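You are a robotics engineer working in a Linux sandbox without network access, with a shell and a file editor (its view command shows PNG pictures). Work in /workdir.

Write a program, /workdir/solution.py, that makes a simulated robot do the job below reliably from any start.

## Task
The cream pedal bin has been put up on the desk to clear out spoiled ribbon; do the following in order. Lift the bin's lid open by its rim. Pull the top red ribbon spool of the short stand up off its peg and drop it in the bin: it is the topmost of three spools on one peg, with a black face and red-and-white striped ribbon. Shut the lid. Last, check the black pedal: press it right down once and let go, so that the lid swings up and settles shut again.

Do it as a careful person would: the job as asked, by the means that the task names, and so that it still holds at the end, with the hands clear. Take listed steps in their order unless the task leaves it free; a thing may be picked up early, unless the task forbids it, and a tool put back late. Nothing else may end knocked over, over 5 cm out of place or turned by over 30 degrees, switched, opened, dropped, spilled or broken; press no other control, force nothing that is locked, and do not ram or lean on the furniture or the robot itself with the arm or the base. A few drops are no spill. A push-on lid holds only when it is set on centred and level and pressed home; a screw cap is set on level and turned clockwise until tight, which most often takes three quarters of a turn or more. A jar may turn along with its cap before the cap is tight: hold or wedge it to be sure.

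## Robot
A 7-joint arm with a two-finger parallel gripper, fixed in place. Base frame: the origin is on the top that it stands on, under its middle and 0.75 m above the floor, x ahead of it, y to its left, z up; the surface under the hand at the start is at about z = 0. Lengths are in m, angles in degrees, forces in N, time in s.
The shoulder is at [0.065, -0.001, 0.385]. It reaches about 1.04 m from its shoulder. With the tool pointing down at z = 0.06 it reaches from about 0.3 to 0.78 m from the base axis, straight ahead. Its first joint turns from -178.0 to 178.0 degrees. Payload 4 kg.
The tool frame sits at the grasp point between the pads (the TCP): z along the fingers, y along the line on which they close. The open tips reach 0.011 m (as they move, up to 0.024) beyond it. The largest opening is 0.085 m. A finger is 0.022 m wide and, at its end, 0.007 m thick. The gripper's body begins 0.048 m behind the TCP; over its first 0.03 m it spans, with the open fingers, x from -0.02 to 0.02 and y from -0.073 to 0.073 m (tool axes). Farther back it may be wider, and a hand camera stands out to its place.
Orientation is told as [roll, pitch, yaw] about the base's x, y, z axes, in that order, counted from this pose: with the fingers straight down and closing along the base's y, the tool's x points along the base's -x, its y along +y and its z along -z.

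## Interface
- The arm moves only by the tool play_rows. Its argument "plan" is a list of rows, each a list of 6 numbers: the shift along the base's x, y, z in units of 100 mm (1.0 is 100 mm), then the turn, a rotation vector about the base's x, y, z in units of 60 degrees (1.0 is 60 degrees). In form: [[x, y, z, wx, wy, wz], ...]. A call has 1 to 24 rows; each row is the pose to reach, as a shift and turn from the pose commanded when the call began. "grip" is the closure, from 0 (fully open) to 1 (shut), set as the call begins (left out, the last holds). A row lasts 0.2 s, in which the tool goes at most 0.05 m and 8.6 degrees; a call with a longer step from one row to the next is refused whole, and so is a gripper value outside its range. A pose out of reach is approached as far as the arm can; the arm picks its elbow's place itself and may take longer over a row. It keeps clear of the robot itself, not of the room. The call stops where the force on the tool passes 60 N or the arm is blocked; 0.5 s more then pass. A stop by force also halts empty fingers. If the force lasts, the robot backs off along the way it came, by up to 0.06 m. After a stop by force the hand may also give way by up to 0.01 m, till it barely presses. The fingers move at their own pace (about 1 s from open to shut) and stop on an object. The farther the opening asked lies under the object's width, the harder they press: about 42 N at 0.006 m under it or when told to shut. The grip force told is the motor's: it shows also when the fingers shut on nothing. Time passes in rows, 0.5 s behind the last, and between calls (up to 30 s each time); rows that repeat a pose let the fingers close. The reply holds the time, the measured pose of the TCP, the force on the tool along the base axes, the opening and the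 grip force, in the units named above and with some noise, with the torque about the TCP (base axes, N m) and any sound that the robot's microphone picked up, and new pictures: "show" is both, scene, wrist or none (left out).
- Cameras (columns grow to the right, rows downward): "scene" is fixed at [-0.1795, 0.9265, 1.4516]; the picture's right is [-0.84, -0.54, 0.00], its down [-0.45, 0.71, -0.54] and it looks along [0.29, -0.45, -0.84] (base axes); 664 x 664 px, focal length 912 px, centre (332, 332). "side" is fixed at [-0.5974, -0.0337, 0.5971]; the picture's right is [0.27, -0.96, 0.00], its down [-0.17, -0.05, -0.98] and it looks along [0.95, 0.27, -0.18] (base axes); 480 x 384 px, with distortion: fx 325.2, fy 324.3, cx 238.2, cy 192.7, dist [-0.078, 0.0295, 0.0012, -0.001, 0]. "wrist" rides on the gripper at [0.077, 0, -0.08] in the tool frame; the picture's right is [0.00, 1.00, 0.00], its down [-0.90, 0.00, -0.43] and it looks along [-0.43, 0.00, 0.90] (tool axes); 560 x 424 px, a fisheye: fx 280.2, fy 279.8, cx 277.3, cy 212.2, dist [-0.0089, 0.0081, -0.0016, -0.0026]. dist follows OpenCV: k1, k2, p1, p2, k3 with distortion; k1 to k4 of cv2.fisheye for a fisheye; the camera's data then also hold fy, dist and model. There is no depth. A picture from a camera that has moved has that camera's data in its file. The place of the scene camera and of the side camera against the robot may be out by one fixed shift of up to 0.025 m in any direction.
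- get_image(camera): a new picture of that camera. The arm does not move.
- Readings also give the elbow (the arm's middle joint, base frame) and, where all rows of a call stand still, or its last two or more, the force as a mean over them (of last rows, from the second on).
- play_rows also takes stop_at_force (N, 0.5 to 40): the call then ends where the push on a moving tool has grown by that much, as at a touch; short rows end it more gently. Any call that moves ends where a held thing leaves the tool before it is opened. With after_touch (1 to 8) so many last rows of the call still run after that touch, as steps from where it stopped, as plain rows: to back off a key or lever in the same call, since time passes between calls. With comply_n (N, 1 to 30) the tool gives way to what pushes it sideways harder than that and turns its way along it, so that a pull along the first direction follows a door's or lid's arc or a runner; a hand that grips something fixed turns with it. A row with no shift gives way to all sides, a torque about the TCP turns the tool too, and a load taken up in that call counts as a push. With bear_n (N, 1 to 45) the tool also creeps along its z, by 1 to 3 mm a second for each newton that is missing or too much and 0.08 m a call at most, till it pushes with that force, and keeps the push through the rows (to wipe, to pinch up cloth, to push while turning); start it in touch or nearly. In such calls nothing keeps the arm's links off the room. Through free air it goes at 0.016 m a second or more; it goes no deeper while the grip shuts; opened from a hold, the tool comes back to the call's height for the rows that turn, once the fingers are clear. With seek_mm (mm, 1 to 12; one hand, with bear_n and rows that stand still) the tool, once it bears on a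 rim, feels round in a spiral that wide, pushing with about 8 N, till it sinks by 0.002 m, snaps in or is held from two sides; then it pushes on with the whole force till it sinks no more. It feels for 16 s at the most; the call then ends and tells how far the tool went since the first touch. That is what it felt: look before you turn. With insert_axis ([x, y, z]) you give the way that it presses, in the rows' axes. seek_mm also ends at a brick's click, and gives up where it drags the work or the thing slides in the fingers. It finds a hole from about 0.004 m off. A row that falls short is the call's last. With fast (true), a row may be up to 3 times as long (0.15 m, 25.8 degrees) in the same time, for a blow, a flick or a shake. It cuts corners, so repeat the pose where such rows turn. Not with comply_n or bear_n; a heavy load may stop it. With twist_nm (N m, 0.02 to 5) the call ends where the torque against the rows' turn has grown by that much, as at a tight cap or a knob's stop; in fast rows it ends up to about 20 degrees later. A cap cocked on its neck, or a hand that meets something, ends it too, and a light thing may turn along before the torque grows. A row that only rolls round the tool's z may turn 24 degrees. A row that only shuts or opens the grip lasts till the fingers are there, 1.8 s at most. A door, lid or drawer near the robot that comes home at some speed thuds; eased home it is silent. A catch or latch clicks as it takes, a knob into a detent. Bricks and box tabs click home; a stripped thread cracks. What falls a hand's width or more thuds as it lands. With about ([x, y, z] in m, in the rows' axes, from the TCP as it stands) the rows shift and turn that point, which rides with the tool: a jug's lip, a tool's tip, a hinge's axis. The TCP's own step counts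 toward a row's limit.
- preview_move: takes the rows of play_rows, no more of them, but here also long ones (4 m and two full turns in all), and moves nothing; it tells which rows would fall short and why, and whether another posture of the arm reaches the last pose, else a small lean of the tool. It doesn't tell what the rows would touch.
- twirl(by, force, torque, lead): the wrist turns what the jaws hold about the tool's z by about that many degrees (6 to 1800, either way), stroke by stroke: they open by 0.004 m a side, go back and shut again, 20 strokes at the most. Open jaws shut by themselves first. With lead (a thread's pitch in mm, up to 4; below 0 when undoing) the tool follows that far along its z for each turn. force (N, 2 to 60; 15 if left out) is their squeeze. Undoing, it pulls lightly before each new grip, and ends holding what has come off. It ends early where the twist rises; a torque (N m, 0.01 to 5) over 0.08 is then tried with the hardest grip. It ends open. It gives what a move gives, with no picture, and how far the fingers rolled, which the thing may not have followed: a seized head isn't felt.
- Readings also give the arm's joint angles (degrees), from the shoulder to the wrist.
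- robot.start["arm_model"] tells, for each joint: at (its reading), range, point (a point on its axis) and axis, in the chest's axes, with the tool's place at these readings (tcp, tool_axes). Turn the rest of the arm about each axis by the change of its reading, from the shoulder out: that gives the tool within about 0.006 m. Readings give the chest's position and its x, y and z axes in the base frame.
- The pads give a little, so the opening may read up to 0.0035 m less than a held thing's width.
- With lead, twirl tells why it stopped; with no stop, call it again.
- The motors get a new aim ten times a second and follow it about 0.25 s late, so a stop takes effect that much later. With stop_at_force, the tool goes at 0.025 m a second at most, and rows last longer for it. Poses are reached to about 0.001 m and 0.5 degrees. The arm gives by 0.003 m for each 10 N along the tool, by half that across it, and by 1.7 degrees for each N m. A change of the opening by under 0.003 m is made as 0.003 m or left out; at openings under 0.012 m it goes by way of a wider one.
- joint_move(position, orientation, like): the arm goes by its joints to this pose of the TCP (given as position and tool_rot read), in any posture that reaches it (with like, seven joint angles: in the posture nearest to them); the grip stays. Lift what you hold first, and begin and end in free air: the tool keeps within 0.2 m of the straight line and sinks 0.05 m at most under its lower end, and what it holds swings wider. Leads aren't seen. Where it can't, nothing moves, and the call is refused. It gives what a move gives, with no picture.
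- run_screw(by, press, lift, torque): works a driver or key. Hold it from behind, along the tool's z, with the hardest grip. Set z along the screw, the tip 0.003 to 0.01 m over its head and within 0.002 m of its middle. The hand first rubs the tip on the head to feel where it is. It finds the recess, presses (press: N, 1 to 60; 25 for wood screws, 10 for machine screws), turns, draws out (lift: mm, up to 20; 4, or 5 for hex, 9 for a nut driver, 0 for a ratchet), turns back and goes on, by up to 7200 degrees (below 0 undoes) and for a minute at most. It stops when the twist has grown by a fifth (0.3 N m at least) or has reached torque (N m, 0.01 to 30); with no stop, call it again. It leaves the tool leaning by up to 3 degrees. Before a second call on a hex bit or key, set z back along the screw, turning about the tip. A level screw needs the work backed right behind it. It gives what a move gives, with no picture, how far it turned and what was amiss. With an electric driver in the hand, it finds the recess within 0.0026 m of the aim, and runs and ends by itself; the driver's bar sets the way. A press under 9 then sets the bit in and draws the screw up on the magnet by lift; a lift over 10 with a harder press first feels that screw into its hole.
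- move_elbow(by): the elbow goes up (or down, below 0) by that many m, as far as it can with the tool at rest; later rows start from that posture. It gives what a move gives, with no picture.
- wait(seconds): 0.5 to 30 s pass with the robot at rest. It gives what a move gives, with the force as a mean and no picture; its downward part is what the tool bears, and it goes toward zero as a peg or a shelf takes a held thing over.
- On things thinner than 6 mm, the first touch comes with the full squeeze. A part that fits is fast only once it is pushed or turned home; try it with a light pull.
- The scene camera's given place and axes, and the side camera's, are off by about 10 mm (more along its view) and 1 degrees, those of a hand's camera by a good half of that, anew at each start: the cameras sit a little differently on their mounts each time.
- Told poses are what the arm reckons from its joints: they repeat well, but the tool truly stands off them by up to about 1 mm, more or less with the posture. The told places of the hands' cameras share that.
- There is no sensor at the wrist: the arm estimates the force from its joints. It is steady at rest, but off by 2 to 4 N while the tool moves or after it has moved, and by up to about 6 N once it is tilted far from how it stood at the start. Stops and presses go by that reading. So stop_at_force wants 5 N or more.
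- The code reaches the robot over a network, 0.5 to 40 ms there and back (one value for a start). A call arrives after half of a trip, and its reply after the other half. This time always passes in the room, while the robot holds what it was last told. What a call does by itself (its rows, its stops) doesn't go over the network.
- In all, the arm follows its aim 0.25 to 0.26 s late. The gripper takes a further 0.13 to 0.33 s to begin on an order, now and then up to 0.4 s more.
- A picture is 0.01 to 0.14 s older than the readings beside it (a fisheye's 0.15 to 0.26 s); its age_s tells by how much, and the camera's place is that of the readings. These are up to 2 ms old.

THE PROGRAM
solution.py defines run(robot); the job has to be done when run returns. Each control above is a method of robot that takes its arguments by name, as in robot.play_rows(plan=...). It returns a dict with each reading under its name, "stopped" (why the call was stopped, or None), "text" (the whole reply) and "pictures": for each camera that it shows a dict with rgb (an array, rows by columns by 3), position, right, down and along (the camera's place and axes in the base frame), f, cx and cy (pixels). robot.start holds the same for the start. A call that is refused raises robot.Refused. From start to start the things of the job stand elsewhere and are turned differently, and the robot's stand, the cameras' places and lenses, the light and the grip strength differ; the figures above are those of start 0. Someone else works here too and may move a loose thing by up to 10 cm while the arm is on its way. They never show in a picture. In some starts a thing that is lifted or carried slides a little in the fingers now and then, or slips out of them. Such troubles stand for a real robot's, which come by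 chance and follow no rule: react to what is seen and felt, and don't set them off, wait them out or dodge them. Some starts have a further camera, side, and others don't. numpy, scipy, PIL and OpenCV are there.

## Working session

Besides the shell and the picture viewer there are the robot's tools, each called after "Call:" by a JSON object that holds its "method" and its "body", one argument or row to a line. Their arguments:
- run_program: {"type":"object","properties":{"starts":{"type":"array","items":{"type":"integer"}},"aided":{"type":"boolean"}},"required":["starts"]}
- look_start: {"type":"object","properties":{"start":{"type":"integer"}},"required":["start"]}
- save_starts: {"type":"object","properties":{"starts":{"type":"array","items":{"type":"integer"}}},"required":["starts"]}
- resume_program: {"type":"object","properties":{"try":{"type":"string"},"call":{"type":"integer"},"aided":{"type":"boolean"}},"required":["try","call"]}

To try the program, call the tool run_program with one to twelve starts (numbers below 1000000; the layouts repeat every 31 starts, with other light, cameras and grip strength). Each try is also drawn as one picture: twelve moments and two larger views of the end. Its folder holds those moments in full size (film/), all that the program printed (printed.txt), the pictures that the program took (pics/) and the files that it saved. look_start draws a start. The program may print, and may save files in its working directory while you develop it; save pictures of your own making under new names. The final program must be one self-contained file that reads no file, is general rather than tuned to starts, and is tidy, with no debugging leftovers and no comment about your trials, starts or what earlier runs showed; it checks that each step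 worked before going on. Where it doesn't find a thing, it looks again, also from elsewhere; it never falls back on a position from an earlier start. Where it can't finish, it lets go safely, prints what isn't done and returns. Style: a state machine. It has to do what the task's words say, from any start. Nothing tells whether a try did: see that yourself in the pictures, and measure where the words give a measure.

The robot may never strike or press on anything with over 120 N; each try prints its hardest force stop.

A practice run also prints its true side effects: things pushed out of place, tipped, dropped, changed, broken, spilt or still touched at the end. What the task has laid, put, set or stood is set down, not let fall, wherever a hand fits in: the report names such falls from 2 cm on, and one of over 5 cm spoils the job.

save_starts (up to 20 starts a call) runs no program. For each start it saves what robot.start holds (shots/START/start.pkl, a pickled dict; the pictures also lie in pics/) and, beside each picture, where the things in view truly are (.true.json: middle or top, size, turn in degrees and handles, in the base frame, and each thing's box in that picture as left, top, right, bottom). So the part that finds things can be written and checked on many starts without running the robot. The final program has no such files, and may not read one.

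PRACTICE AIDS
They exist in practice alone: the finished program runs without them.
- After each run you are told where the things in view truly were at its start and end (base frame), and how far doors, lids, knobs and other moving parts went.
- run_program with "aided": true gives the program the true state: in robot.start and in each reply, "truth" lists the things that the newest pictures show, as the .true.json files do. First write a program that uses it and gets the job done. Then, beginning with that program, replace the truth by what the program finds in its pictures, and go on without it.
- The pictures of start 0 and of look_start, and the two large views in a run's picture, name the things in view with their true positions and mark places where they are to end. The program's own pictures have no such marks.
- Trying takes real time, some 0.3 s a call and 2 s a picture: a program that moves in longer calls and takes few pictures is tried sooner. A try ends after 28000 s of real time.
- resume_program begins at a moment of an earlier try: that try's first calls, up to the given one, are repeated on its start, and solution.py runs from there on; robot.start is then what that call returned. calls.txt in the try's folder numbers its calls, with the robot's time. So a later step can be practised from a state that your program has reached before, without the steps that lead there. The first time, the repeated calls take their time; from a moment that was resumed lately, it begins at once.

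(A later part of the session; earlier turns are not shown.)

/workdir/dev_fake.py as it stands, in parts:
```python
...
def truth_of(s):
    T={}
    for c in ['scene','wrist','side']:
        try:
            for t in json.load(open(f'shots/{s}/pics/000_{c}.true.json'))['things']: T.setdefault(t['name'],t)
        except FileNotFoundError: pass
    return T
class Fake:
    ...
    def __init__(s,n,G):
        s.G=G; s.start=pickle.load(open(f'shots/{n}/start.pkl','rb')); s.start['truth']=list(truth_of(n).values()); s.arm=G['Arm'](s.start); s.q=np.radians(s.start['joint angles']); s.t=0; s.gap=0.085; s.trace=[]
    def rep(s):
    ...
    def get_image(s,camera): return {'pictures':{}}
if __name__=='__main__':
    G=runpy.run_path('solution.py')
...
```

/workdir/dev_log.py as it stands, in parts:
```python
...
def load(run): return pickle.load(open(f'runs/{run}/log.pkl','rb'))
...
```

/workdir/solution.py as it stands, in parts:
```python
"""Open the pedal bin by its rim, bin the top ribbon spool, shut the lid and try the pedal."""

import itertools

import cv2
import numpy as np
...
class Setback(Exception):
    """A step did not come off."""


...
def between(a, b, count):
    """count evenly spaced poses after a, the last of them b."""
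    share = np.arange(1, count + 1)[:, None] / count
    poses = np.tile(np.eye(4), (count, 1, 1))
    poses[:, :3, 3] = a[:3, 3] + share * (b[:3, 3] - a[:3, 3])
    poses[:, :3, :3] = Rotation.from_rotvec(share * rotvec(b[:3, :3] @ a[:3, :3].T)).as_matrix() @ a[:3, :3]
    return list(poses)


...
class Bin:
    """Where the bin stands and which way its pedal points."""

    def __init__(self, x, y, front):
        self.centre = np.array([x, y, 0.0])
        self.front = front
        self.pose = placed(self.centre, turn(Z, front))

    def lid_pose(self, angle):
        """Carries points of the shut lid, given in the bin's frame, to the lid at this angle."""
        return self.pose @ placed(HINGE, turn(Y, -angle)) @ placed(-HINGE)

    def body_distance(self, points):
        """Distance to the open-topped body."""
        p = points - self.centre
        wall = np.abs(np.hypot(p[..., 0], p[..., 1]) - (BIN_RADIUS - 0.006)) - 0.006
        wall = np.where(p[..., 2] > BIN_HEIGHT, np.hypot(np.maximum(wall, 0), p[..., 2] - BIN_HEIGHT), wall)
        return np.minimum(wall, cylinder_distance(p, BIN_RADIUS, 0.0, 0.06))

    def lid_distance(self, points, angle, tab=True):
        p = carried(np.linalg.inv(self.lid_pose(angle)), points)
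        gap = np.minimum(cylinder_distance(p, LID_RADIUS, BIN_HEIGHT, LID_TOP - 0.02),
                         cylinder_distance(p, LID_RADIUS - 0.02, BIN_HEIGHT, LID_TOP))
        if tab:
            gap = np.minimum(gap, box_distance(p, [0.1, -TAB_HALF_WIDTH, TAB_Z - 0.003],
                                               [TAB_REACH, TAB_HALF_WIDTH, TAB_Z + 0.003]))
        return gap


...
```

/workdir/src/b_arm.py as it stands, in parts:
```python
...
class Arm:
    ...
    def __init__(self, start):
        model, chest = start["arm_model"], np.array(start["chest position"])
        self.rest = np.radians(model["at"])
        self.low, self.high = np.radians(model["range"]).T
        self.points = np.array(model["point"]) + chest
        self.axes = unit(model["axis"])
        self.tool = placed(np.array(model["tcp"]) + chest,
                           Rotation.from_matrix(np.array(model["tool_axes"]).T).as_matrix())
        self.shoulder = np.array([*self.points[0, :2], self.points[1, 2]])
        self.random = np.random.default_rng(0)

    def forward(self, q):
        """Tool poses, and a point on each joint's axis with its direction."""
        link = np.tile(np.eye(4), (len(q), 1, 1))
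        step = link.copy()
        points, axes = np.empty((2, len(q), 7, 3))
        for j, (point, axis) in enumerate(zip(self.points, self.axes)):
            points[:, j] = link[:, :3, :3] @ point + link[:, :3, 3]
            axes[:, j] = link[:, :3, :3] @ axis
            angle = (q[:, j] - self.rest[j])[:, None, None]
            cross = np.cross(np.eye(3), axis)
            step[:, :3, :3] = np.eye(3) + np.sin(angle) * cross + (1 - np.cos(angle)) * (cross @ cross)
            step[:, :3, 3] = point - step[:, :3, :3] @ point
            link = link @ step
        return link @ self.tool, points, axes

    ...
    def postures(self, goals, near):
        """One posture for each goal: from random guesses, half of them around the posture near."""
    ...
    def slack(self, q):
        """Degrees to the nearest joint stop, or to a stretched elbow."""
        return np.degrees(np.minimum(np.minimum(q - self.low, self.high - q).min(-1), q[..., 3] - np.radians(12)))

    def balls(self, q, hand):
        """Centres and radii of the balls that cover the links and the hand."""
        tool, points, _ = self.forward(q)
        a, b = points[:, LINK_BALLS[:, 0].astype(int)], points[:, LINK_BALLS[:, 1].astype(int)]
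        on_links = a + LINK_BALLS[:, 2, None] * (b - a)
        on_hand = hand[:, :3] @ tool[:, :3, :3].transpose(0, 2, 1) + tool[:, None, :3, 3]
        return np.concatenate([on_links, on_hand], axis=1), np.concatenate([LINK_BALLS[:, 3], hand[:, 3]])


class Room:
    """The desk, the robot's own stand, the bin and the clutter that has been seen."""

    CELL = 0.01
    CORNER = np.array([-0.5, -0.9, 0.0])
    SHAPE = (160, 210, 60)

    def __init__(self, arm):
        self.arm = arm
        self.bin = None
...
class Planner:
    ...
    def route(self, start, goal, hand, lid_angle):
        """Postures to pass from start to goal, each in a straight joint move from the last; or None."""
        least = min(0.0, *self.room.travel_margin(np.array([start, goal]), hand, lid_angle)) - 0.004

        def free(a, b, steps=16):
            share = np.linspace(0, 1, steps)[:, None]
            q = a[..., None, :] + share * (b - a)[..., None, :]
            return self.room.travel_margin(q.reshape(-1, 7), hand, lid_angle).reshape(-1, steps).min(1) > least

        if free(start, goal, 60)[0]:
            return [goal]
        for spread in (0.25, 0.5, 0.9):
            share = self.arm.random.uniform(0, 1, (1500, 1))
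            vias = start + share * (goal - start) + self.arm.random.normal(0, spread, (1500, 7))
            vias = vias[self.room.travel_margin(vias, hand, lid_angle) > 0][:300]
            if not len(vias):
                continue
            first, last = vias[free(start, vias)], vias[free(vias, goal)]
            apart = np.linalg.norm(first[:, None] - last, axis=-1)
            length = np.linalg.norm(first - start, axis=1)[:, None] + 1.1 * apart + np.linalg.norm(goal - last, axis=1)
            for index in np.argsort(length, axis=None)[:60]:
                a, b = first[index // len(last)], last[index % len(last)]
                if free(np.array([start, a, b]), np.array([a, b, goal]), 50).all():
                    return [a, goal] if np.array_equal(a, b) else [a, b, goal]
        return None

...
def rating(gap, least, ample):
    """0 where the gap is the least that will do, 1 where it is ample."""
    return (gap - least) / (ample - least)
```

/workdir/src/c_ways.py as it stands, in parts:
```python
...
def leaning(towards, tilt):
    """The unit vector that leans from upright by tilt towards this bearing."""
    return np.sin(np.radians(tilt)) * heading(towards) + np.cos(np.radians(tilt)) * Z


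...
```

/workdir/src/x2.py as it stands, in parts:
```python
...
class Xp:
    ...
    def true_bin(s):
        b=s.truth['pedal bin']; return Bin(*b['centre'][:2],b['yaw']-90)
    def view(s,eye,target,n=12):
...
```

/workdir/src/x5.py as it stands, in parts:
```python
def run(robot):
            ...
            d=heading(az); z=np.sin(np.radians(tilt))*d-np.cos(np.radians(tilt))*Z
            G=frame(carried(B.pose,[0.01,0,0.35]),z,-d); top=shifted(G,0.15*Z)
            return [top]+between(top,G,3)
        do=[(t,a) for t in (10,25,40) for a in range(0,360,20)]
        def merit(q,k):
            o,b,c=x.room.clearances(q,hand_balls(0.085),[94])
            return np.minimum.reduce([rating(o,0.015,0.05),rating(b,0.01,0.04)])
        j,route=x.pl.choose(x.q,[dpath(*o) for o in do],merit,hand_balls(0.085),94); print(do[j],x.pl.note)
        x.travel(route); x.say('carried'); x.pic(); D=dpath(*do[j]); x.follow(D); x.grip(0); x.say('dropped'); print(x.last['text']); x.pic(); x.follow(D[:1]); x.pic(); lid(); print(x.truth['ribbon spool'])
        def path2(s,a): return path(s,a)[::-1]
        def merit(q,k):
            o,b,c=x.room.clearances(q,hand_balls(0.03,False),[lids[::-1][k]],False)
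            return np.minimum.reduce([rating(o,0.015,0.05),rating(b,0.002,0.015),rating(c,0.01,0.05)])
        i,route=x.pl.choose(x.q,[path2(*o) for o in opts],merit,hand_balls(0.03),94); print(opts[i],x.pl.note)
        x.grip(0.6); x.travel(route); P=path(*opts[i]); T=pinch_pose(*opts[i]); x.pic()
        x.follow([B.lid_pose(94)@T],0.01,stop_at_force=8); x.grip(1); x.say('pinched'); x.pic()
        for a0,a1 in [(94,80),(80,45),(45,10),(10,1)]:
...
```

View /workdir/dev/s.png

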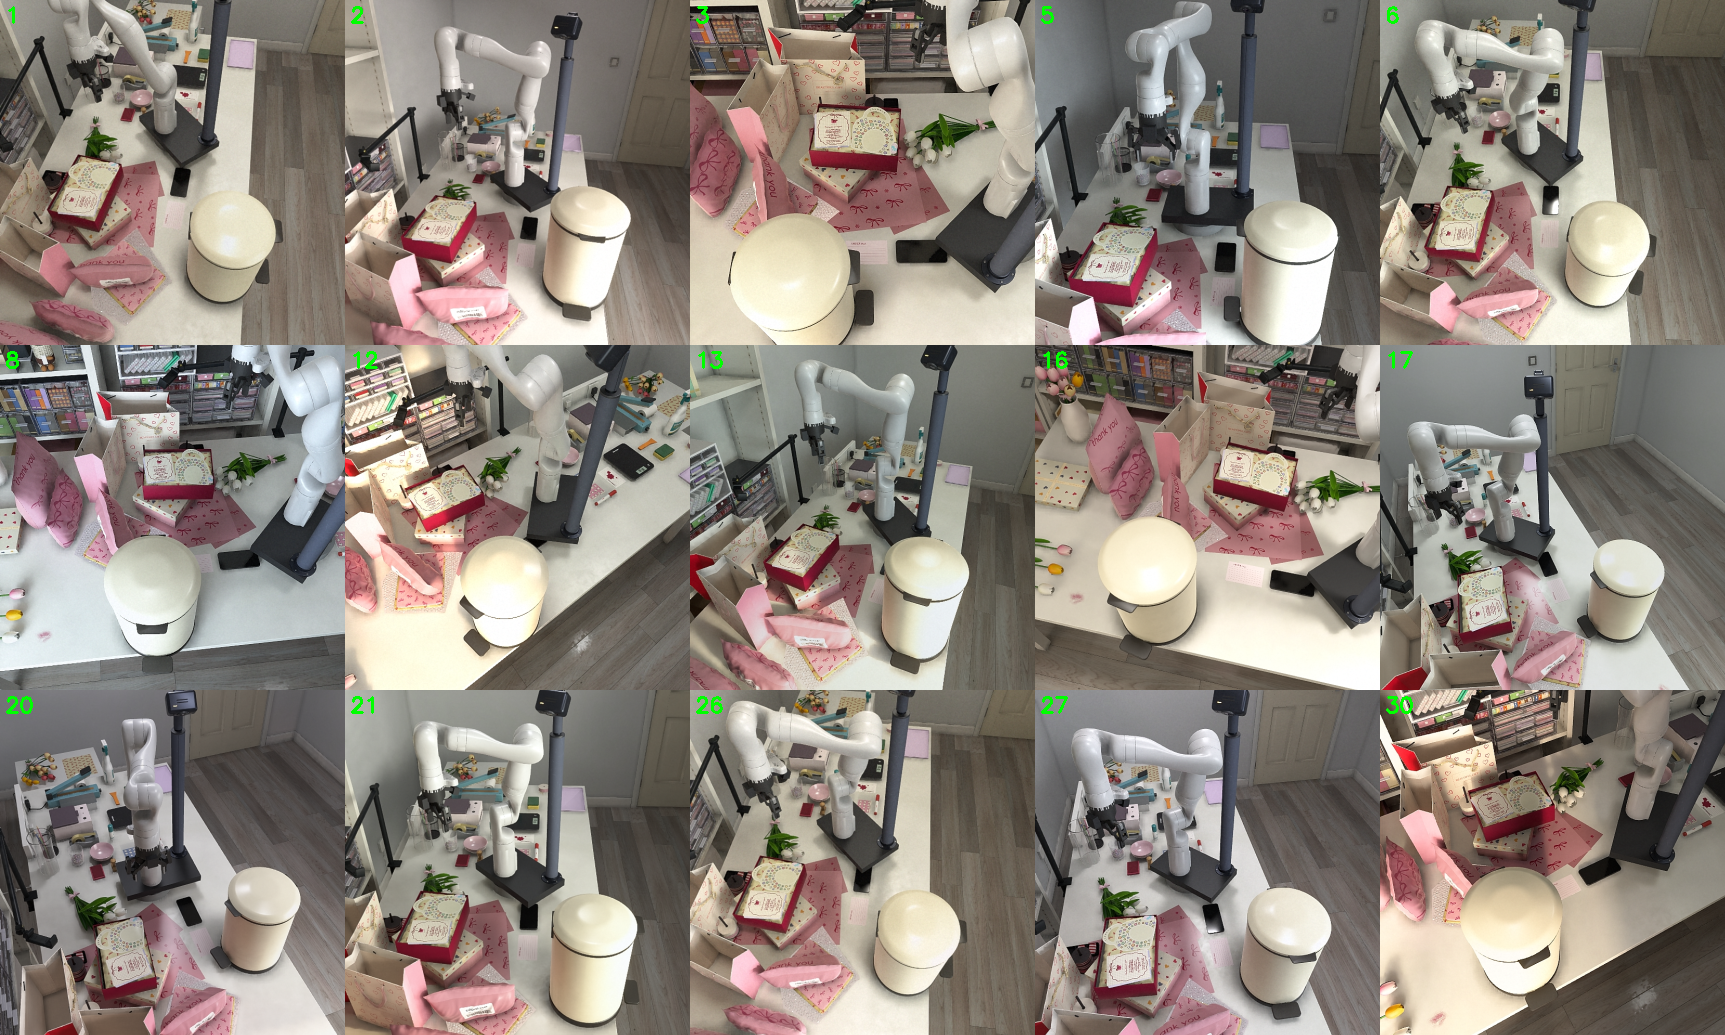

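```bash
cd /workdir; mkdir -p old f; cp src/*.py old/; cat > f/a_geom.py <<'E'
"""Open the pedal bin by its rim, bin the top ribbon spool, shut the lid and try the pedal.

Lengths are in metres, forces in newtons and angles in degrees; only joint angles are in radians.
A pose is a 4 x 4 matrix in the base frame. Most helpers take stacks of poses or points as well.
"""

import itertools

import cv2
import numpy as np
from scipy import ndimage
from scipy.optimize import least_squares
from scipy.spatial.transform import Rotation

# The bin, in its own frame: x towards the pedal, z up from the desk.
BIN_RADIUS, BIN_HEIGHT = 0.125, 0.345
LID_RADIUS, LID_TOP = 0.127, 0.385
HINGE = np.array([-0.126, 0.0, 0.349])
LID_OPEN, LID_BY_PEDAL = 94.0, 68.0
TAB_REACH, TAB_HALF_WIDTH, TAB_Z = 0.143, 0.033, 0.354
PEDAL_NEAR, PEDAL_FAR, PEDAL_HALF_WIDTH, PEDAL_Z = 0.128, 0.174, 0.042, 0.044
PEDAL_TRAVEL = 0.03

# The spool and its stand.
SPOOL_RADIUS, SPOOL_THICKNESS = 0.034, 0.025
SPOOL_TOP, PEG_TOP = 0.084, 0.132

# The robot.
MAX_GAP = 0.085
TIP = 0.024
MAST = np.array([-0.06, 0.172, 0.0])

X, Y, Z = np.eye(3)
TOOL_DOWN = np.diag([-1.0, 1.0, -1.0])


class Setback(Exception):
    """A step did not come off."""


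# ---------------------------------------------------------------- geometry

def unit(v):
    v = np.asarray(v, float)
    return v / np.maximum(np.linalg.norm(v, axis=-1, keepdims=True), 1e-12)


def vector(x, y, z):
    return np.stack(np.broadcast_arrays(x, y, z), axis=-1).astype(float)


def heading(degrees):
    return vector(np.cos(np.radians(degrees)), np.sin(np.radians(degrees)), 0.0)


def bearing(v):
    return np.degrees(np.arctan2(v[..., 1], v[..., 0]))


def leaning(towards, tilt):
    """The unit vector that leans from upright by tilt towards this bearing."""
    tilt = np.radians(tilt)[..., None]
    return np.sin(tilt) * heading(towards) + np.cos(tilt) * Z


def placed(position, axes=np.eye(3)):
    position = np.asarray(position, float)
    pose = np.zeros(np.broadcast_shapes(position.shape[:-1], axes.shape[:-2]) + (4, 4))
    pose[..., :3, :3], pose[..., :3, 3], pose[..., 3, 3] = axes, position, 1.0
    return pose


def turned(axis, degrees):
    spin = np.radians(degrees)[..., None] * axis
    return placed(np.zeros(3), Rotation.from_rotvec(spin.reshape(-1, 3)).as_matrix().reshape(spin.shape + (3,)))


def frame(position, z_axis, x_towards):
    """The pose whose z lies along z_axis and whose x is nearest to x_towards."""
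    z = unit(z_axis)
    y = unit(np.cross(z, x_towards))
    return placed(position, np.stack(np.broadcast_arrays(np.cross(y, z), y, z), axis=-1))


def shifted(pose, offset):
    return placed(offset) @ pose


def carried(pose, points):
    return np.asarray(points) @ pose[:3, :3].T + pose[:3, 3]


def spin_between(a, b):
    """The rotation vector, in degrees about the base's axes, that turns pose a into pose b."""
    return Rotation.from_matrix(b[..., :3, :3] @ np.swapaxes(a[..., :3, :3], -1, -2)).as_rotvec(degrees=True)


def between(a, b, count):
    """count evenly spaced poses after a, the last of them b."""
    spin, shift = spin_between(a, b), b[..., :3, 3] - a[..., :3, 3]
    return [placed(a[..., :3, 3] + share * shift, (turned(spin, share) @ a)[..., :3, :3])
            for share in np.arange(1, count + 1) / count]


def cylinder_distance(points, radius, low, high):
    out = np.hypot(points[..., 0], points[..., 1]) - radius
    over = np.maximum(points[..., 2] - high, low - points[..., 2])
    return np.hypot(np.maximum(out, 0), np.maximum(over, 0)) + np.minimum(np.maximum(out, over), 0)


def box_distance(points, low, high):
    out = np.maximum(np.asarray(low) - points, points - np.asarray(high))
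    return np.linalg.norm(np.maximum(out, 0), axis=-1) + np.minimum(out.max(-1), 0)


class Bin:
    """Where the bin stands and which way its pedal points."""

    def __init__(self, x, y, front):
        self.centre = np.array([x, y, 0.0])
        self.front = front
        self.pose = shifted(turned(Z, front), self.centre)

    def lid_pose(self, angle):
        """Carries points of the shut lid, given in the bin's frame, to the lid at this angle."""
        return self.pose @ shifted(turned(-Y, angle), HINGE) @ placed(-HINGE)

    def body_distance(self, points):
        """Distance to the open-topped body."""
        p = points - self.centre
        wall = np.abs(np.hypot(p[..., 0], p[..., 1]) - (BIN_RADIUS - 0.006)) - 0.006
        wall = np.where(p[..., 2] > BIN_HEIGHT, np.hypot(np.maximum(wall, 0), p[..., 2] - BIN_HEIGHT), wall)
        return np.minimum(wall, cylinder_distance(p, BIN_RADIUS, 0.0, 0.06))

    def lid_distance(self, points, angle, tab=True):
        p = carried(np.linalg.inv(self.lid_pose(angle)), points)
        gap = np.minimum(cylinder_distance(p, LID_RADIUS, BIN_HEIGHT, LID_TOP - 0.02),
                         cylinder_distance(p, LID_RADIUS - 0.02, BIN_HEIGHT, LID_TOP))
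        if tab:
            gap = np.minimum(gap, box_distance(p, [0.1, -TAB_HALF_WIDTH, TAB_Z - 0.003],
                                               [TAB_REACH, TAB_HALF_WIDTH, TAB_Z + 0.003]))
        return gap

E
cat > f/d_arm.py <<'E'

# ---------------------------------------------------------------- the arm and what it must keep off

# Balls that cover the links: (from joint, to joint, share of the way, radius).
LINK_BALLS = np.array([
    (1, 3, 0.4, 0.055), (1, 3, 0.6, 0.06), (1, 3, 0.8, 0.068), (1, 3, 1.0, 0.075),
    (3, 5, 0.22, 0.065), (3, 5, 0.42, 0.05), (3, 5, 0.62, 0.045), (3, 5, 0.82, 0.055), (3, 5, 1.0, 0.06),
    (5, 6, 0.3, 0.055), (5, 6, 0.6, 0.045), (5, 6, 0.85, 0.042)])
# Balls that cover the hand, in the tool frame: (x, y, z, radius).
HAND_BALLS = np.array([
    (0, 0, -0.135, 0.042), (0, 0, -0.1, 0.042), (0, 0, -0.07, 0.024), (-0.04, 0, -0.1, 0.03),
    (0.09, 0, -0.095, 0.026), (0.06, 0, -0.11, 0.02), (0.06, 0.025, -0.155, 0.028), (0.06, -0.025, -0.155, 0.028)])
# Balls that cover one shut finger, and the share of the half opening by which each moves out.
FINGER_BALLS = np.array([(0, 0.04, -0.075, 0.025), (0, 0.025, -0.045, 0.022), (0, 0.012, -0.018, 0.016),
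                         (0, 0.003, 0.003, 0.011)])
FINGER_SPREAD = np.array([0.3, 0.65, 1.0, 1.0])


def hand_balls(gap, fingertips=True):
    finger = FINGER_BALLS.copy()
    finger[:, 1] += FINGER_SPREAD * gap / 2
    finger = finger if fingertips else finger[:2]
    return np.vstack([HAND_BALLS, finger, finger * [1, -1, 1, 1]])


class Arm:
    """Kinematics for many postures at once."""

    def __init__(self, start):
        model, chest = start["arm_model"], np.array(start["chest position"])
        self.rest = np.radians(model["at"])
        self.low, self.high = np.radians(model["range"]).T
        self.points = np.array(model["point"]) + chest
        self.axes = unit(model["axis"])
        self.tool = placed(np.array(model["tcp"]) + chest,
                           Rotation.from_matrix(np.array(model["tool_axes"]).T).as_matrix())
        self.foot = self.points[0] * [1, 1, 0]

    def forward(self, q):
        """Tool poses, and a point on each joint's axis with its direction."""
        link = np.tile(np.eye(4), (len(q), 1, 1))
        step = link.copy()
        points, axes = np.empty((2, len(q), 7, 3))
        for j, (point, axis) in enumerate(zip(self.points, self.axes)):
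            points[:, j] = link[:, :3, :3] @ point + link[:, :3, 3]
            axes[:, j] = link[:, :3, :3] @ axis
            angle = (q[:, j] - self.rest[j])[:, None, None]
            cross = np.cross(np.eye(3), axis)
            step[:, :3, :3] = np.eye(3) + np.sin(angle) * cross + (1 - np.cos(angle)) * (cross @ cross)
            step[:, :3, 3] = point - step[:, :3, :3] @ point
            link = link @ step
        return link @ self.tool, points, axes

    def solve(self, q, goals, rounds, damping=1e-4):
        """Goes from q to the goal poses by the least joint motion, as the arm does; tells which were reached."""
        for k in range(rounds + 1):
            tool, points, axes = self.forward(q)
            spin = goals[..., :3, :3] @ tool[:, :3, :3].transpose(0, 2, 1)
            sine = (spin[:, [2, 0, 1], [1, 2, 0]] - spin[:, [1, 2, 0], [2, 0, 1]]) / 2
            angle = np.arctan2(np.linalg.norm(sine, axis=1), (np.trace(spin, axis1=1, axis2=2) - 1) / 2)
            error = np.hstack([goals[..., :3, 3] - tool[:, :3, 3], unit(sine) * angle[:, None]])
            if k == rounds:
                return q, np.linalg.norm(error, axis=1) < 0.002
            jacobian = np.concatenate([np.cross(axes, tool[:, None, :3, 3] - points), axes], axis=2)
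            square = jacobian.transpose(0, 2, 1) @ jacobian + damping * np.eye(6)
            move = (jacobian @ np.linalg.solve(square, error[..., None]))[..., 0]
            q = q + move / np.maximum(1, np.abs(move).max(1, keepdims=True) / 0.7)

    def slack(self, q):
        """Degrees to the nearest joint stop, or to a stretched elbow."""
        return np.degrees(np.minimum(np.minimum(q - self.low, self.high - q).min(-1), q[..., 3] - np.radians(12)))

    def balls(self, q, hand):
        """Centres and radii of the balls that cover the links and the hand."""
        tool, points, _ = self.forward(q)
        a, b = points[:, LINK_BALLS[:, 0].astype(int)], points[:, LINK_BALLS[:, 1].astype(int)]
        on_links = a + LINK_BALLS[:, 2, None] * (b - a)
        on_hand = hand[:, :3] @ tool[:, :3, :3].transpose(0, 2, 1) + tool[:, None, :3, 3]
        return np.concatenate([on_links, on_hand], axis=1), np.concatenate([LINK_BALLS[:, 3], hand[:, 3]])


def rating(gap, least, ample):
    """0 where the gap is the least that will do, 1 where it is ample."""
    return (gap - least) / (ample - least)


class Room:
    """The desk, the robot's own stand, the bin and the clutter that has been seen."""

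    CELL = 0.008
    CORNER = np.array([-0.5, -1.0, 0.0])
    SHAPE = (200, 260, 80)
    COLUMN = 0.13

    def __init__(self, arm):
        self.arm = arm
        self.bin = None
        self.lid_angle = 0.0
        self.field = None
        # Upright cylinders within which the arm may be swung: (middle, radius, floor).
        self.airspace = {"robot": (np.zeros(3), 0.55, 0.44)}

    def set_clutter(self, points):
        """Takes each seen point for the top of a column of something solid."""
        cells = np.round((points - self.CORNER) / self.CELL).astype(int)
        cells = cells[np.all((cells >= 0) & (cells < self.SHAPE), axis=1)]
        free = np.ones(self.SHAPE, bool)
        for down in range(int(self.COLUMN / self.CELL)):
            free[cells[:, 0], cells[:, 1], np.maximum(cells[:, 2] - down, 0)] = False
        free[..., 0] = False
        self.field = ndimage.distance_transform_edt(free, sampling=self.CELL).astype(np.float32)

    def clutter_distance(self, points):
        if self.field is None:
            return points[..., 2]
        cells = np.moveaxis((points - self.CORNER) / self.CELL, -1, 0)
        return ndimage.map_coordinates(self.field, cells, order=1, mode="nearest")

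    def stand_distance(self, points):
        return np.minimum(box_distance(points, [-0.12, -0.14, 0.0], [0.13, 0.23, 0.1]),
                          cylinder_distance(points - self.arm.foot, 0.07, 0.0, 0.45))

    def own_gap(self, centres, radii):
        """The least gap to the camera mast, and from the wrist and hand to the stand and the upper arm."""
        mast = np.minimum(cylinder_distance(centres - MAST, 0.03, 0.0, 0.8),
                          cylinder_distance(centres - MAST - 0.025 * X, 0.075, 0.77, 0.93)) - radii
        stand = self.stand_distance(centres[:, 8:]) - radii[8:]
        upper_arm = np.linalg.norm(centres[:, 11:, None] - centres[:, None, :3], axis=-1).min(-1) - 0.06 - radii[11:]
        return np.minimum.reduce([mast.min(1), stand.min(1), upper_arm.min(1)])

    def bin_gap(self, centres, radii, lid_angles, tab=True):
        if self.bin is None:
            return np.ones(len(centres))
        gaps = [self.bin.lid_distance(centres, angle, tab) for angle in lid_angles]
        return (np.minimum.reduce(gaps + [self.bin.body_distance(centres)]) - radii).min(1)

    def work_rating(self, q, hand, lid_angles, to_bin, to_clutter, tab=True):
        """Rates postures at close quarters: the hand may come as near as (least, ample) to bin and clutter."""
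        centres, radii = self.arm.balls(q, hand)
        links, rest = slice(0, 10), slice(10, None)
        clutter = self.clutter_distance(centres) - radii
        return np.minimum.reduce([
            rating(self.arm.slack(q), 4, 16), rating(self.own_gap(centres, radii), 0.012, 0.045),
            rating(self.bin_gap(centres[:, links], radii[links], lid_angles), 0.012, 0.045),
            rating(self.bin_gap(centres[:, rest], radii[rest], lid_angles, tab), *to_bin),
            rating(clutter[:, links].min(1), 0.015, 0.05), rating(clutter[:, rest].min(1), *to_clutter)])

    def travel_rating(self, q, hand):
        """Rates postures that are swung through: within the airspace and well clear of everything."""
        centres, radii = self.arm.balls(q, hand)
        gaps = [self.own_gap(centres, radii) - 0.015, self.bin_gap(centres, radii, [self.lid_angle]) - 0.022,
                (self.clutter_distance(centres) - radii).min(1) - 0.03, (self.arm.slack(q) - 2) * 0.003]
        centres, radii = centres[:, 3:], radii[3:]
        inside = [np.minimum(reach - np.linalg.norm((centres - middle)[..., :2], axis=-1),
                             centres[..., 2] - radii - floor) for middle, reach, floor in self.airspace.values()]
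        return np.minimum.reduce(gaps + [np.max(inside, axis=0).min(1)]) / 0.02


class Planner:
    """Chooses among the ways of doing a step, and finds free paths between postures."""

    LINES, OFFSPRING = 40, 16

    def __init__(self, arm, room):
        self.arm, self.room = arm, room
        self.random = np.random.default_rng(0)

    def route(self, start, goal, hand):
        """Postures to pass from start to goal, each in a straight joint move from the last; or None."""
        ends = np.array([start, goal])
        allowed = np.minimum(self.room.travel_rating(ends, hand), 0.0) - 0.15

        def free(a, b, steps=14):
            q = (a[..., None, :] + np.linspace(0, 1, steps)[:, None] * (b - a)[..., None, :]).reshape(-1, 7)
            near_end = np.abs(q[:, None] - ends).max(-1) < 0.35
            least = np.where(near_end, allowed, -0.15).min(1)
            return (self.room.travel_rating(q, hand) > least).reshape(-1, steps).all(1)

        if free(start, goal, 60)[0]:
            return [goal]
        for spread in (0.2, 0.4, 0.8):
            share = self.random.uniform(0, 1, (1500, 1))
            vias = start + share * (goal - start) + self.random.normal(0, spread, (1500, 7))
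            vias = vias[self.room.travel_rating(vias, hand) > 0.3][:250]
            if not len(vias):
                continue
            first, last = vias[free(start, vias)], vias[free(vias, goal)]
            apart = np.linalg.norm(first[:, None] - last, axis=-1)
            length = (np.linalg.norm(first - start, axis=1)[:, None] + apart + 0.5 * (apart > 0)
                      + np.linalg.norm(goal - last, axis=1))
            for index in np.argsort(length, axis=None)[:80]:
                a, b = first[index // len(last)], last[index % len(last)]
                if free(np.array([start, a, b]), np.array([a, b, goal]), 50).all():
                    return [a, goal] if np.array_equal(a, b) else [a, b, goal]
        return None

    def trace(self, way, choices, guesses):
        """Follows the paths both ways from their key pose. Gives the postures and each path's worst rating."""
        poses = way.poses(*choices.T)
        track = np.repeat(guesses[None], len(poses), axis=0)
        worst = np.full(len(choices), np.inf)
        for k in [*range(way.key, len(poses)), *range(way.key - 1, -1, -1)]:
            alive = np.flatnonzero(worst > -2)
            last = track[k - np.sign(k - way.key), alive]
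            q, reached = self.arm.solve(last, poses[k][alive], 5 if k == way.key else 3)
            if k != way.key:
                reached &= np.abs(q - last).max(1) < np.radians(30)
            track[k, alive] = q
            worst[alive] = np.where(reached, np.minimum(worst[alive], way.rating(q, k)), -9)
        return track, worst

    def candidates(self, way, now):
        """The best few (score, worst rating, choice, first posture) of a way: drawn at random, then improved."""
        low, high = np.array(way.spans, float).T
        choices = self.random.uniform(low, high, (way.draws, len(low)))
        q = self.random.uniform(self.arm.low, self.arm.high, (way.draws, 7))
        q[::2] = now + self.random.normal(0, 0.6, q[::2].shape)
        q, _ = self.arm.solve(q, way.poses(*choices.T)[way.key], 9, 3e-3)
        q = (q + np.pi) % (2 * np.pi) - np.pi
        for spread in (0.08, 0.05, 0.03, 0.015, None):
            track, worst = self.trace(way, choices, q)
            score = np.minimum(worst, 0.5 + worst / 2).clip(max=1) - way.cost(*choices.T)
            score -= way.laziness * np.linalg.norm(track[0] - now, axis=1)
            if len(score) == way.draws:
                best = np.argsort(-score)[:self.LINES]
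            else:
                best = score.reshape(self.LINES, -1).argmax(1) + self.OFFSPRING * np.arange(self.LINES)
            if spread is None:
                return [(score[i], worst[i], choices[i], track[0, i]) for i in best]
            noise = self.random.normal(0, spread, (self.LINES, self.OFFSPRING, len(low) + 7))
            noise[:, 0] = 0
            choices = (choices[best, None] + noise[..., 7:] * (high - low)).clip(low, high).reshape(-1, len(low))
            q = (track[way.key, best, None] + 3 * noise[..., :7]).reshape(-1, 7)

    def choose(self, ways, now):
        """The best of these ways: the way, its choice, and the route to the posture that it starts in."""
        found = [(*candidate, way) for way in ways for candidate in self.candidates(way, now) if candidate[1] > 0]
        refused = []
        for _, worst, choice, first, way in sorted(found, key=lambda candidate: -candidate[0]):
            if len(refused) < 8 and all(np.abs(first - other).max() > 0.3 for other in refused):
                route = self.route(now, first, way.hand)
                if route is not None:
                    self.worst = worst
                    return way, choice, route
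                refused.append(first)
        raise Setback("the arm finds no clear way to " + ways[0].purpose)

E
cat > f/e_ways.py <<'E'

# ---------------------------------------------------------------- ways of doing each step

CAMERA_ON_TOOL = frame([0.077, 0.0, -0.08], [-0.43, 0.0, 0.9], Y)


class Way:
    """A family of tool paths: poses() gives one for each choice of numbers within spans.

    A path starts where the arm may be swung to; its key pose is the one that is hardest to reach.
    """

    draws, key, laziness, gap = 5000, 0, 0.04, MAX_GAP

    def __init__(self, room):
        self.room, self.bin = room, room.bin
        self.hand = hand_balls(self.gap)

    def cost(self, *choice):
        return 0.0

    def rating(self, q, k):
        return self.room.travel_rating(q, self.hand) if k == 0 else self.work_rating(q, k)


class LidWay(Way):
    """To the tab on the lid's rim, round with the lid from one angle to another, and away again."""

    purpose, key, STEPS = "the lid's rim", 2, 11

    def __init__(self, room, start, end):
        super().__init__(room)
        self.angles = [start, start, *np.linspace(start, end, self.STEPS), end, end]

    def held(self, angle, *choice):
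        return self.bin.lid_pose(angle) @ self.grip(angle / LID_OPEN, *choice)

    def poses(self, *choice):
        arc = [self.held(angle, *choice) for angle in self.angles[2:-2]]
        return [arc[0] @ placed(self.clear), arc[0] @ placed(self.beside), *arc,
                arc[-1] @ placed(self.beside), arc[-1] @ placed(self.clear)]

    def work_rating(self, q, k):
        return self.room.work_rating(q, hand_balls(self.gap, False), [self.angles[k]], (-0.002, 0.008),
                                     (0.012, 0.04), tab=False)


class LidByFaces(LidWay):
    """The tab is pinched by its faces, from one side; the hand turns with the lid."""

    gap, held_gap = 0.034, 0.004
    beside, clear = [0.006, 0.0, -0.05], [0.035, 0.0, -0.075]

    def __init__(self, room, start, end, side):
        super().__init__(room, start, end)
        self.side, self.spans = side, [(0, 95)]

    def grip(self, share, swing):
        inner_corner = frame([LID_RADIUS + 0.004, self.side * 0.003, TAB_Z], -heading(self.side * swing),
                             -self.side * heading(self.side * swing + 90))
        return inner_corner @ placed([0.011, 0.0, -TIP])

    def cost(self, swing):
        return 0.3 * np.abs(swing - 85) / 85


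class LidByEdges(LidWay):
    """The tab is taken by its two side edges and may turn between the pads."""

    held_gap = 2 * TAB_HALF_WIDTH
    beside, clear = [0.0, 0.0, -0.04], [0.0, 0.0, -0.075]

    def __init__(self, room, start, end, side):
        super().__init__(room, start, end)
        self.side, self.spans = side, [(-15, 90), (-15, 165)]

    def grip(self, share, pitch_shut, pitch_open):
        pitch = pitch_shut + share * (pitch_open - pitch_shut)
        return frame([0.139, 0.0, TAB_Z], -leaning(0, pitch), self.side * leaning(0, pitch + 90)) @ placed(-0.008 * Z)

    def cost(self, pitch_shut, pitch_open):
        return 0.25 + 0.002 * np.abs(pitch_open - pitch_shut)


class SpoolWay(Way):
    """From overhead to the top of the peg, and straight down it to the spool."""

    purpose, key = "the spool", 8
    spans = [(-360, 360), (33, 48), (0, 0.1), (-0.15, 0.15), (-0.15, 0.15)]

    def __init__(self, room, face):
        super().__init__(room)
        self.face = face

    def poses(self, direction, tilt, back_off, top_x, top_y):
        grip = frame(self.face - 0.007 * Z, -leaning(direction + 180, tilt), -heading(direction)) @ placed(-0.004 * Z)
        above = shifted(grip, (PEG_TOP - SPOOL_TOP + SPOOL_THICKNESS + 0.012) * Z)
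        back = shifted(above, 0.05 * Z - back_off[..., None] * heading(direction))
        top = shifted(back, vector(top_x, top_y, 0.29))
        return [top, *between(top, back, 5), above, *between(above, grip, 2)]

    def work_rating(self, q, k):
        return self.room.work_rating(q, self.hand, [self.room.lid_angle], (0.015, 0.04),
                                     (-0.008, 0.024) if k > 5 else (0.0, 0.04))

    def cost(self, direction, tilt, *rest):
        return 0.01 * (tilt - 33)


class DropWay(Way):
    """From over the open bin down to its mouth."""

    purpose, key, laziness, draws = "the bin's mouth", 2, 0.25, 2000
    spans = [(-360, 360), (0, 55), (-180, 180), (-0.03, 0.03), (-0.03, 0.03), (-0.04, 0.04)]

    def poses(self, towards, tilt, roll, x, y, height):
        release = frame(self.bin.centre + vector(x, y, BIN_HEIGHT + height), -leaning(towards, tilt),
                        heading(towards + 90)) @ turned(Z, roll)
        top = shifted(release, 0.12 * Z)
        return [top, *between(top, release, 2)]

    def work_rating(self, q, k):
        return self.room.work_rating(q, self.hand, [self.room.lid_angle], (0.01, 0.03), (0.012, 0.04))

    def cost(self, towards, tilt, roll, x, y, height):
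        return 4 * np.hypot(x, y) + 3 * height


class PedalWay(Way):
    """Down beside the bin till the shut fingertips touch the pedal, and on to the pedal's stop."""

    purpose, key, gap, draws = "the pedal", 7, 0.0, 12000
    spans = [(-130, 130), (8, 68), (-75, 75), (-0.026, 0.026), (-0.05, 0.12), (-0.2, 0.2)]

    def poses(self, towards, tilt, roll, side, top_out, top_side):
        spot = vector(PEDAL_FAR - 0.014 - 0.1 * np.abs(side), side, PEDAL_Z)
        touch = frame(spot, -leaning(towards, tilt), X + 0.01 * Z) @ turned(Z, roll) @ placed(-TIP * Z)
        lowest_corner = 0.011 * np.abs(touch[..., 2, 0]) + 0.007 * np.abs(touch[..., 2, 1])
        touch = shifted(touch, vector(0, 0, lowest_corner))
        near = shifted(touch, 0.035 * Z)
        top = shifted(near, vector(top_out, top_side, 0.22))
        return [self.bin.pose @ pose
                for pose in (top, *between(top, near, 5), touch, shifted(touch, -PEDAL_TRAVEL * Z))]

    def work_rating(self, q, k):
        if k < 6:
            return self.room.work_rating(q, self.hand, [0.0], (0.004, 0.02), (0.008, 0.035))
        return self.room.work_rating(q, hand_balls(0.0, False), np.linspace(0, LID_BY_PEDAL + 6, 7), (0.002, 0.018),
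                                     (0.004, 0.025))

    def cost(self, towards, tilt, roll, side, *rest):
        return 0.004 * tilt + 5 * np.abs(side)

E
cat > dev_q.py <<'E'
import sys,time,pickle
exec(''.join(open(f'f/{f}.py').read() for f in ('a_geom','d_arm','e_ways')))
from dev_fake import truth_of
def desk_cloud(sp,yaw):
    def wall(a,b,n=40): return np.linspace(a,b,n)
    def slab(c,z):
        c=np.array(c); u=np.linspace(0,1,70)
        return np.array([[*(c[0]+(c[1]-c[0])*a+(c[2]-c[0])*b),z] for a in u for b in u])
    P=np.vstack([slab([[0.035,-0.017],[0.33,0.0],[0.047,-0.149]],0.275),slab([[0.035,-0.017],[0.33,0.0],[0.047,-0.149]],0.14),slab([[-0.085,0.097],[0.183,0.078],[-0.068,0.29]],0.18),
      slab([[0.085,0.021],[-0.06,0.15],[0.23,0.19]],0.088),slab([[0.30,0.0],[0.40,0.0],[0.29,0.24]],0.27),slab([[0.30,0.0],[0.40,0.0],[0.29,0.24]],0.14),slab([[0.275,0.494],[0.34,0.5],[0.32,0.2]],0.14),
      slab([[0.42,0.1],[0.7,0.1],[0.42,0.45]],0.18),slab([[-0.09,-0.095],[-0.04,-0.095],[-0.09,0.045]],0.03),slab([[-0.45,0.05],[-0.13,0.08],[-0.45,0.22]],0.08),
      slab([[0.02,-0.11],[0.10,-0.01],[0.05,-0.13]],0.42),wall([0.02,-0.1,0.42],[-0.47,-0.15,0.42],80)]+[slab([[-0.6,-0.28],[0.6,-0.28],[-0.6,-0.3]],z) for z in (0.2,0.32,0.45,0.59)])
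    return carried(shifted(turned(Z,yaw),[sp[0],sp[1],0]),P)
def setup(n,rng=None):
    d=pickle.load(open(f'shots/{n}/start.pkl','rb')); T=truth_of(n); arm=Arm(d); room=Room(arm); pl=Planner(arm,room)
    sp=np.array(T['ribbon spool']['centre']); dy=T['ribbon spool']['yaw']+180; b=np.r_[T['pedal bin']['centre'][:2],T['pedal bin']['yaw']-90]
    if rng is not None: b=b+rng.uniform(-1,1,3)*[0.04,0.04,15]
    B=room.bin=Bin(*b)
    room.set_clutter(desk_cloud(sp,dy)); room.airspace['bin']=(B.centre,0.52,0.24); room.airspace['spool']=(sp,0.17,0.44); q=np.radians(d['joint angles'])
    return arm,room,pl,B,sp,dy,q
if __name__=='__main__':
  for n in [int(a) for a in sys.argv[2:]] or range(31):
    arm,room,pl,B,sp,dy,q=setup(n,np.random.default_rng(n) if 'j' in sys.argv[1] else None); out='%2d r%.2f b%2d rel%4d '%(n,np.linalg.norm(B.centre),bearing(B.centre),(B.front-bearing(B.centre)+180)%360-180)
    def go(ways):
        global q,out
        t=time.time()
        try:
            w,c,r=pl.choose(ways,q); L=np.degrees(np.abs(np.diff([q]+r,axis=0)).max(1).sum())
            out+='%s%s m%.2f r%d/%d %.0fs | '%(type(w).__name__[:6].replace('LidBy',''),np.round(c[:3] if len(c)<6 or w.gap else c[:3]).astype(int).tolist() if not isinstance(w,(DropWay,SpoolWay)) else int(c[1]),pl.worst,len(r),L,time.time()-t)
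            q=pl.trace(w,c[None],r[-1][None])[0][-1,0] if False else r[-1]
            if isinstance(w,LidWay):
                for T in w.poses(*c): q=arm.solve(q[None],T,4)[0][0]
        except Setback as e: out+='FAIL %s %.2f | '%(ways[0].purpose,max(c[1] for w in ways for c in pl.candidates(w,q)))
    lid=lambda a,b:[W(room,a,b,s) for W in (LidByFaces,LidByEdges) for s in (1,-1)]
    if 'l' in sys.argv[1]: go(lid(0,92))
    if 's' in sys.argv[1]: room.lid_angle=94; go([SpoolWay(room,np.r_[sp[:2],SPOOL_TOP])]); go([DropWay(room)])
    if 'c' in sys.argv[1]: room.lid_angle=94; go(lid(94,0))
    if 'p' in sys.argv[1]: room.lid_angle=0; go([PedalWay(room)])
    print(out,flush=True)
E
export OMP_NUM_THREADS=1 OPENBLAS_NUM_THREADS=1; (python3 dev_q.py lp $(seq 0 15) > dev/q1.txt 2>&1 &); python3 dev_q.py lp $(seq 16 30) > dev/q2.txt 2>&1; sleep 12; cat dev/q1.txt dev/q2.txt
```

```text
 0 r0.62 b70 rel 153 F[88] m1.02 r3/324 9s | PedalW[15, 25, 1] m1.03 r1/210 3s | 
 1 r0.70 b68 rel  70 F[88] m1.01 r2/220 5s | PedalW[65, 42, 14] m1.18 r2/105 2s | 
 2 r0.61 b71 rel -27 F[85] m1.00 r3/228 6s | PedalW[-76, 38, -19] m0.89 r1/75 2s | 
 3 r0.64 b67 rel 157 E[44, 140] m1.18 r2/148 6s | PedalW[10, 21, 32] m1.00 r1/78 3s | 
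 4 r0.57 b33 rel 162 F[91] m0.69 r3/206 7s | PedalW[-31, 25, -42] m1.02 r1/247 3s | 
 5 r0.57 b32 rel-120 E[66, 132] m1.01 r1/113 7s | PedalW[-19, 21, 46] m1.01 r1/33 3s | 
 6 r0.66 b68 rel  53 F[87] m0.27 r2/170 4s | PedalW[81, 51, 31] m0.95 r2/69 2s | 
 7 r0.63 b69 rel  70 E[-14, -10] m0.89 r3/281 7s | PedalW[70, 38, -57] m0.89 r2/141 3s | 
 8 r0.65 b69 rel  60 FAIL the lid's rim -0.13 | PedalW[69, 45, -53] m0.62 r2/186 6s | 
 9 r0.60 b31 rel 152 F[88] m1.00 r3/217 7s | PedalW[-15, 21, -41] m1.11 r1/249 3s | 
10 r0.69 b70 rel 144 F[86] m1.00 r2/194 6s | PedalW[-22, 22, -35] m1.07 r2/212 3s | 
11 r0.60 b70 rel -35 F[91] m0.69 r3/218 6s | PedalW[-67, 36, -23] m0.93 r1/103 2s | 
12 r0.54 b73 rel -17 F[85] m1.03 r3/227 5s | PedalW[-75, 41, -9] m1.01 r1/71 2s | 
13 r0.61 b68 rel -23 F[87] m0.14 r3/232 6s | PedalW[-85, 39, -19] m0.41 r1/68 2s | 
14 r0.70 b67 rel  59 F[89] m0.84 r3/325 5s | PedalW[78, 44, 16] m1.03 r1/94 2s | 
15 r0.60 b24 rel 143 E[66, 132] m1.13 r1/74 7s | PedalW[-11, 24, 60] m1.07 r1/82 3s | 
16 r0.74 b65 rel  58 F[89] m0.96 r2/224 6s | PedalW[80, 47, 18] m1.00 r1/75 2s | 
17 r0.67 b72 rel-109 E[64, 161] m1.02 r3/247 8s | PedalW[-70, 47, -7] m1.01 r2/88 3s | 
18 r0.62 b70 rel  66 E[-12, -11] m0.98 r3/281 7s | PedalW[72, 37, -60] m0.71 r2/145 2s | 
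19 r0.63 b68 rel 150 F[86] m1.00 r2/189 6s | PedalW[14, 22, -38] m1.09 r1/211 3s | 
20 r0.56 b31 rel-113 E[66, 133] m1.08 r1/105 7s | PedalW[1, 21, 40] m1.14 r1/26 3s | 
21 r0.66 b69 rel  63 F[86] m0.15 r2/215 6s | PedalW[79, 49, 11] m0.82 r2/74 2s | 
22 r0.68 b68 rel  69 F[92] m0.31 r2/198 7s | PedalW[61, 34, 15] m1.01 r2/72 2s | 
23 r0.56 b33 rel-118 E[66, 133] m1.02 r1/114 7s | PedalW[0, 20, 43] m1.02 r1/26 3s | 
24 r0.72 b72 rel-119 E[67, 165] m1.05 r2/92 7s | PedalW[-60, 36, 1] m1.01 r1/57 3s | 
25 r0.61 b69 rel-123 E[65, 141] m1.06 r2/114 6s | PedalW[-7, 21, 40] m1.16 r1/24 3s | 
26 r0.65 b70 rel  63 FAIL the lid's rim -0.01 | PedalW[77, 41, 12] m0.89 r3/289 3s | 
27 r0.61 b68 rel -25 F[85] m0.07 r3/232 5s | PedalW[-78, 35, -19] m0.52 r1/65 2s | 
28 r0.65 b68 rel -39 F[91] m0.61 r3/220 6s | PedalW[-69, 30, -19] m0.78 r2/171 3s | 
29 r0.60 b74 rel 148 F[90] m0.80 r2/309 12s | PedalW[23, 22, 37] m1.09 r1/184 3s | 
30 r0.71 b63 rel  70 F[85] m1.15 r2/154 4s | PedalW[73, 44, 19] m1.09 r1/100 2s | 
```

```bash
cd /workdir; cat >> f/e_ways.py <<'E'

class LidByCage(LidWay):
    gap = 0.04
    beside, clear = [0.004, 0.0, -0.05], [0.035, 0.0, -0.075]
    draws = 6000

    def __init__(self, room, start, end, side):
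        super().__init__(room, start, end)
        D=float(__import__('os').environ.get('DIP',40))
        self.side, self.spans = side, [(70, 98), (-D, D), (-D, D)]

    def grip(self, share, swing, dip_shut, dip_open):
        level = frame([LID_RADIUS + 0.003, self.side * 0.017, TAB_Z], -heading(self.side * swing), X)
        return level @ turned(X, self.side*(dip_shut + share * (dip_open - dip_shut))) @ placed([0.011, 0.0, -0.005])

    def cost(self, swing, dip_shut, dip_open):
        return 0.01 * np.abs(swing - 88) + 0.005 * (np.abs(dip_shut) + np.abs(dip_open))
E
sed -i "s/for W in (LidByFaces,LidByEdges)/for W in ((LidByCage,) if 'C' in sys.argv[1] else (LidByFaces,LidByEdges))/" dev_q.py
export OMP_NUM_THREADS=1 OPENBLAS_NUM_THREADS=1; (DIP=40 python3 dev_q.py lC > dev/q1.txt 2>&1 &); DIP=20 python3 dev_q.py lC > dev/q2.txt 2>&1; sleep 5; cut -c24- dev/q2.txt | paste dev/q1.txt -; python3 -c "
exec(open('dev_q.py').read().split('if __name__')[0])
arm,room,*_=setup(0)
for s in (1,-1): print(LidByCage(room,0,92,s).grip(0,np.array(90.),np.array(30.),np.array(0.)).round(3))"
```

```text
 0 r0.62 b70 rel 153 C[85, 5, -2] m1.05 r2/291 4s | 	85, 7, -1] m1.03 r2/241 5s | 
 1 r0.70 b68 rel  70 C[85, 8, 1] m1.05 r2/170 4s | 	85, 6, 0] m1.05 r2/172 5s | 
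 2 r0.61 b71 rel -27 C[86, 0, 0] m1.02 r3/254 5s | 	86, 0, 0] m1.02 r3/254 5s | 
 3 r0.64 b67 rel 157 C[85, 29, -9] m1.01 r2/271 10s | 	82, 20, -19] m1.01 r2/297 13s | 
 4 r0.57 b33 rel 162 C[85, 1, -7] m1.02 r3/224 5s | 	85, 4, -8] m1.02 r3/233 4s | 
 5 r0.57 b32 rel-120 C[94, 40, 30] m0.51 r2/222 4s | 	IL the lid's rim -1.37 | 
 6 r0.66 b68 rel  53 C[86, 35, 21] m0.98 r2/180 4s | 	87, 19, 20] m0.91 r2/167 4s | 
 7 r0.63 b69 rel  70 C[84, 17, 6] m1.02 r3/303 5s | 	88, 7, -18] m0.52 r2/199 7s | 
 8 r0.65 b69 rel  60 C[86, 12, -7] m0.31 r2/215 9s | 	85, 18, 20] m0.94 r3/311 5s | 
 9 r0.60 b31 rel 152 C[85, 25, -1] m1.02 r3/222 4s | 	86, 19, -1] m0.93 r2/280 5s | 
10 r0.69 b70 rel 144 C[86, 1, -2] m1.00 r2/200 3s | 	86, 1, 0] m1.00 r2/194 3s | 
11 r0.60 b70 rel -35 C[85, 3, 2] m1.02 r3/252 5s | 	86, 3, 0] m1.01 r3/252 5s | 
12 r0.54 b73 rel -17 C[85, -1, 1] m1.04 r3/258 5s | 	86, 0, 0] m1.02 r3/258 5s | 
13 r0.61 b68 rel -23 C[88, 20, 20] m0.99 r3/251 5s | 	88, 20, 20] m1.04 r3/266 4s | 
14 r0.70 b67 rel  59 C[86, 21, -6] m0.96 r2/195 5s | 	85, 11, 1] m0.85 r2/199 7s | 
15 r0.60 b24 rel 143 C[85, 40, 0] m0.99 r2/266 3s | 	89, 20, 5] m0.42 r2/189 3s | 
16 r0.74 b65 rel  58 C[85, 2, -1] m1.00 r3/328 4s | 	85, 2, 3] m1.03 r3/328 4s | 
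17 r0.67 b72 rel-109 C[85, 31, -40] m1.01 r3/235 5s | 	80, 20, 8] m0.07 r3/234 6s | 
18 r0.62 b70 rel  66 C[88, 12, 2] m0.19 r2/191 9s | 	86, 19, 8] m0.90 r3/302 5s | 
19 r0.63 b68 rel 150 C[85, 1, -2] m1.01 r2/195 3s | 	86, -2, -2] m1.02 r2/196 3s | 
20 r0.56 b31 rel-113 C[97, 40, 23] m0.36 r2/227 4s | 	IL the lid's rim -2.00 | 
21 r0.66 b69 rel  63 C[85, 17, 14] m1.08 r3/311 5s | 	85, 19, 15] m1.09 r3/310 5s | 
22 r0.68 b68 rel  69 C[85, 10, 7] m1.00 r3/315 5s | 	85, 7, 4] m1.01 r3/316 5s | 
23 r0.56 b33 rel-118 C[96, 40, 26] m0.46 r2/253 4s | 	IL the lid's rim -1.61 | 
24 r0.72 b72 rel-119 C[85, 25, -6] m1.01 r2/205 5s | 	87, 20, -5] m0.78 r2/269 5s | 
25 r0.61 b69 rel-123 C[75, 38, -3] m0.47 r3/234 3s | 	IL the lid's rim -0.89 | 
26 r0.65 b70 rel  63 C[90, 1, -10] m0.31 r2/243 10s | 	88, 11, 5] m0.34 r2/232 7s | 
27 r0.61 b68 rel -25 C[86, 5, -2] m0.97 r3/262 4s | 	86, 3, 0] m0.98 r3/261 5s | 
28 r0.65 b68 rel -39 C[85, 4, 1] m1.04 r3/254 5s | 	85, 4, 1] m1.04 r3/254 5s | 
29 r0.60 b74 rel 148 C[85, 26, -1] m1.00 r2/285 7s | 	86, 20, -9] m0.89 r3/200 5s | 
30 r0.71 b63 rel  70 C[86, 1, 0] m1.00 r2/168 3s | 	85, 3, 0] m1.13 r2/167 3s | 
[[ 1.    -0.    -0.     0.141]
 [-0.    -0.5   -0.866  0.021]
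 [ 0.     0.866 -0.5    0.356]
 [ 0.     0.     0.     1.   ]]
[[ 1.     0.    -0.     0.141]
 [ 0.    -0.5    0.866 -0.021]
 [ 0.    -0.866 -0.5    0.356]
 [ 0.     0.     0.     1.   ]]
```

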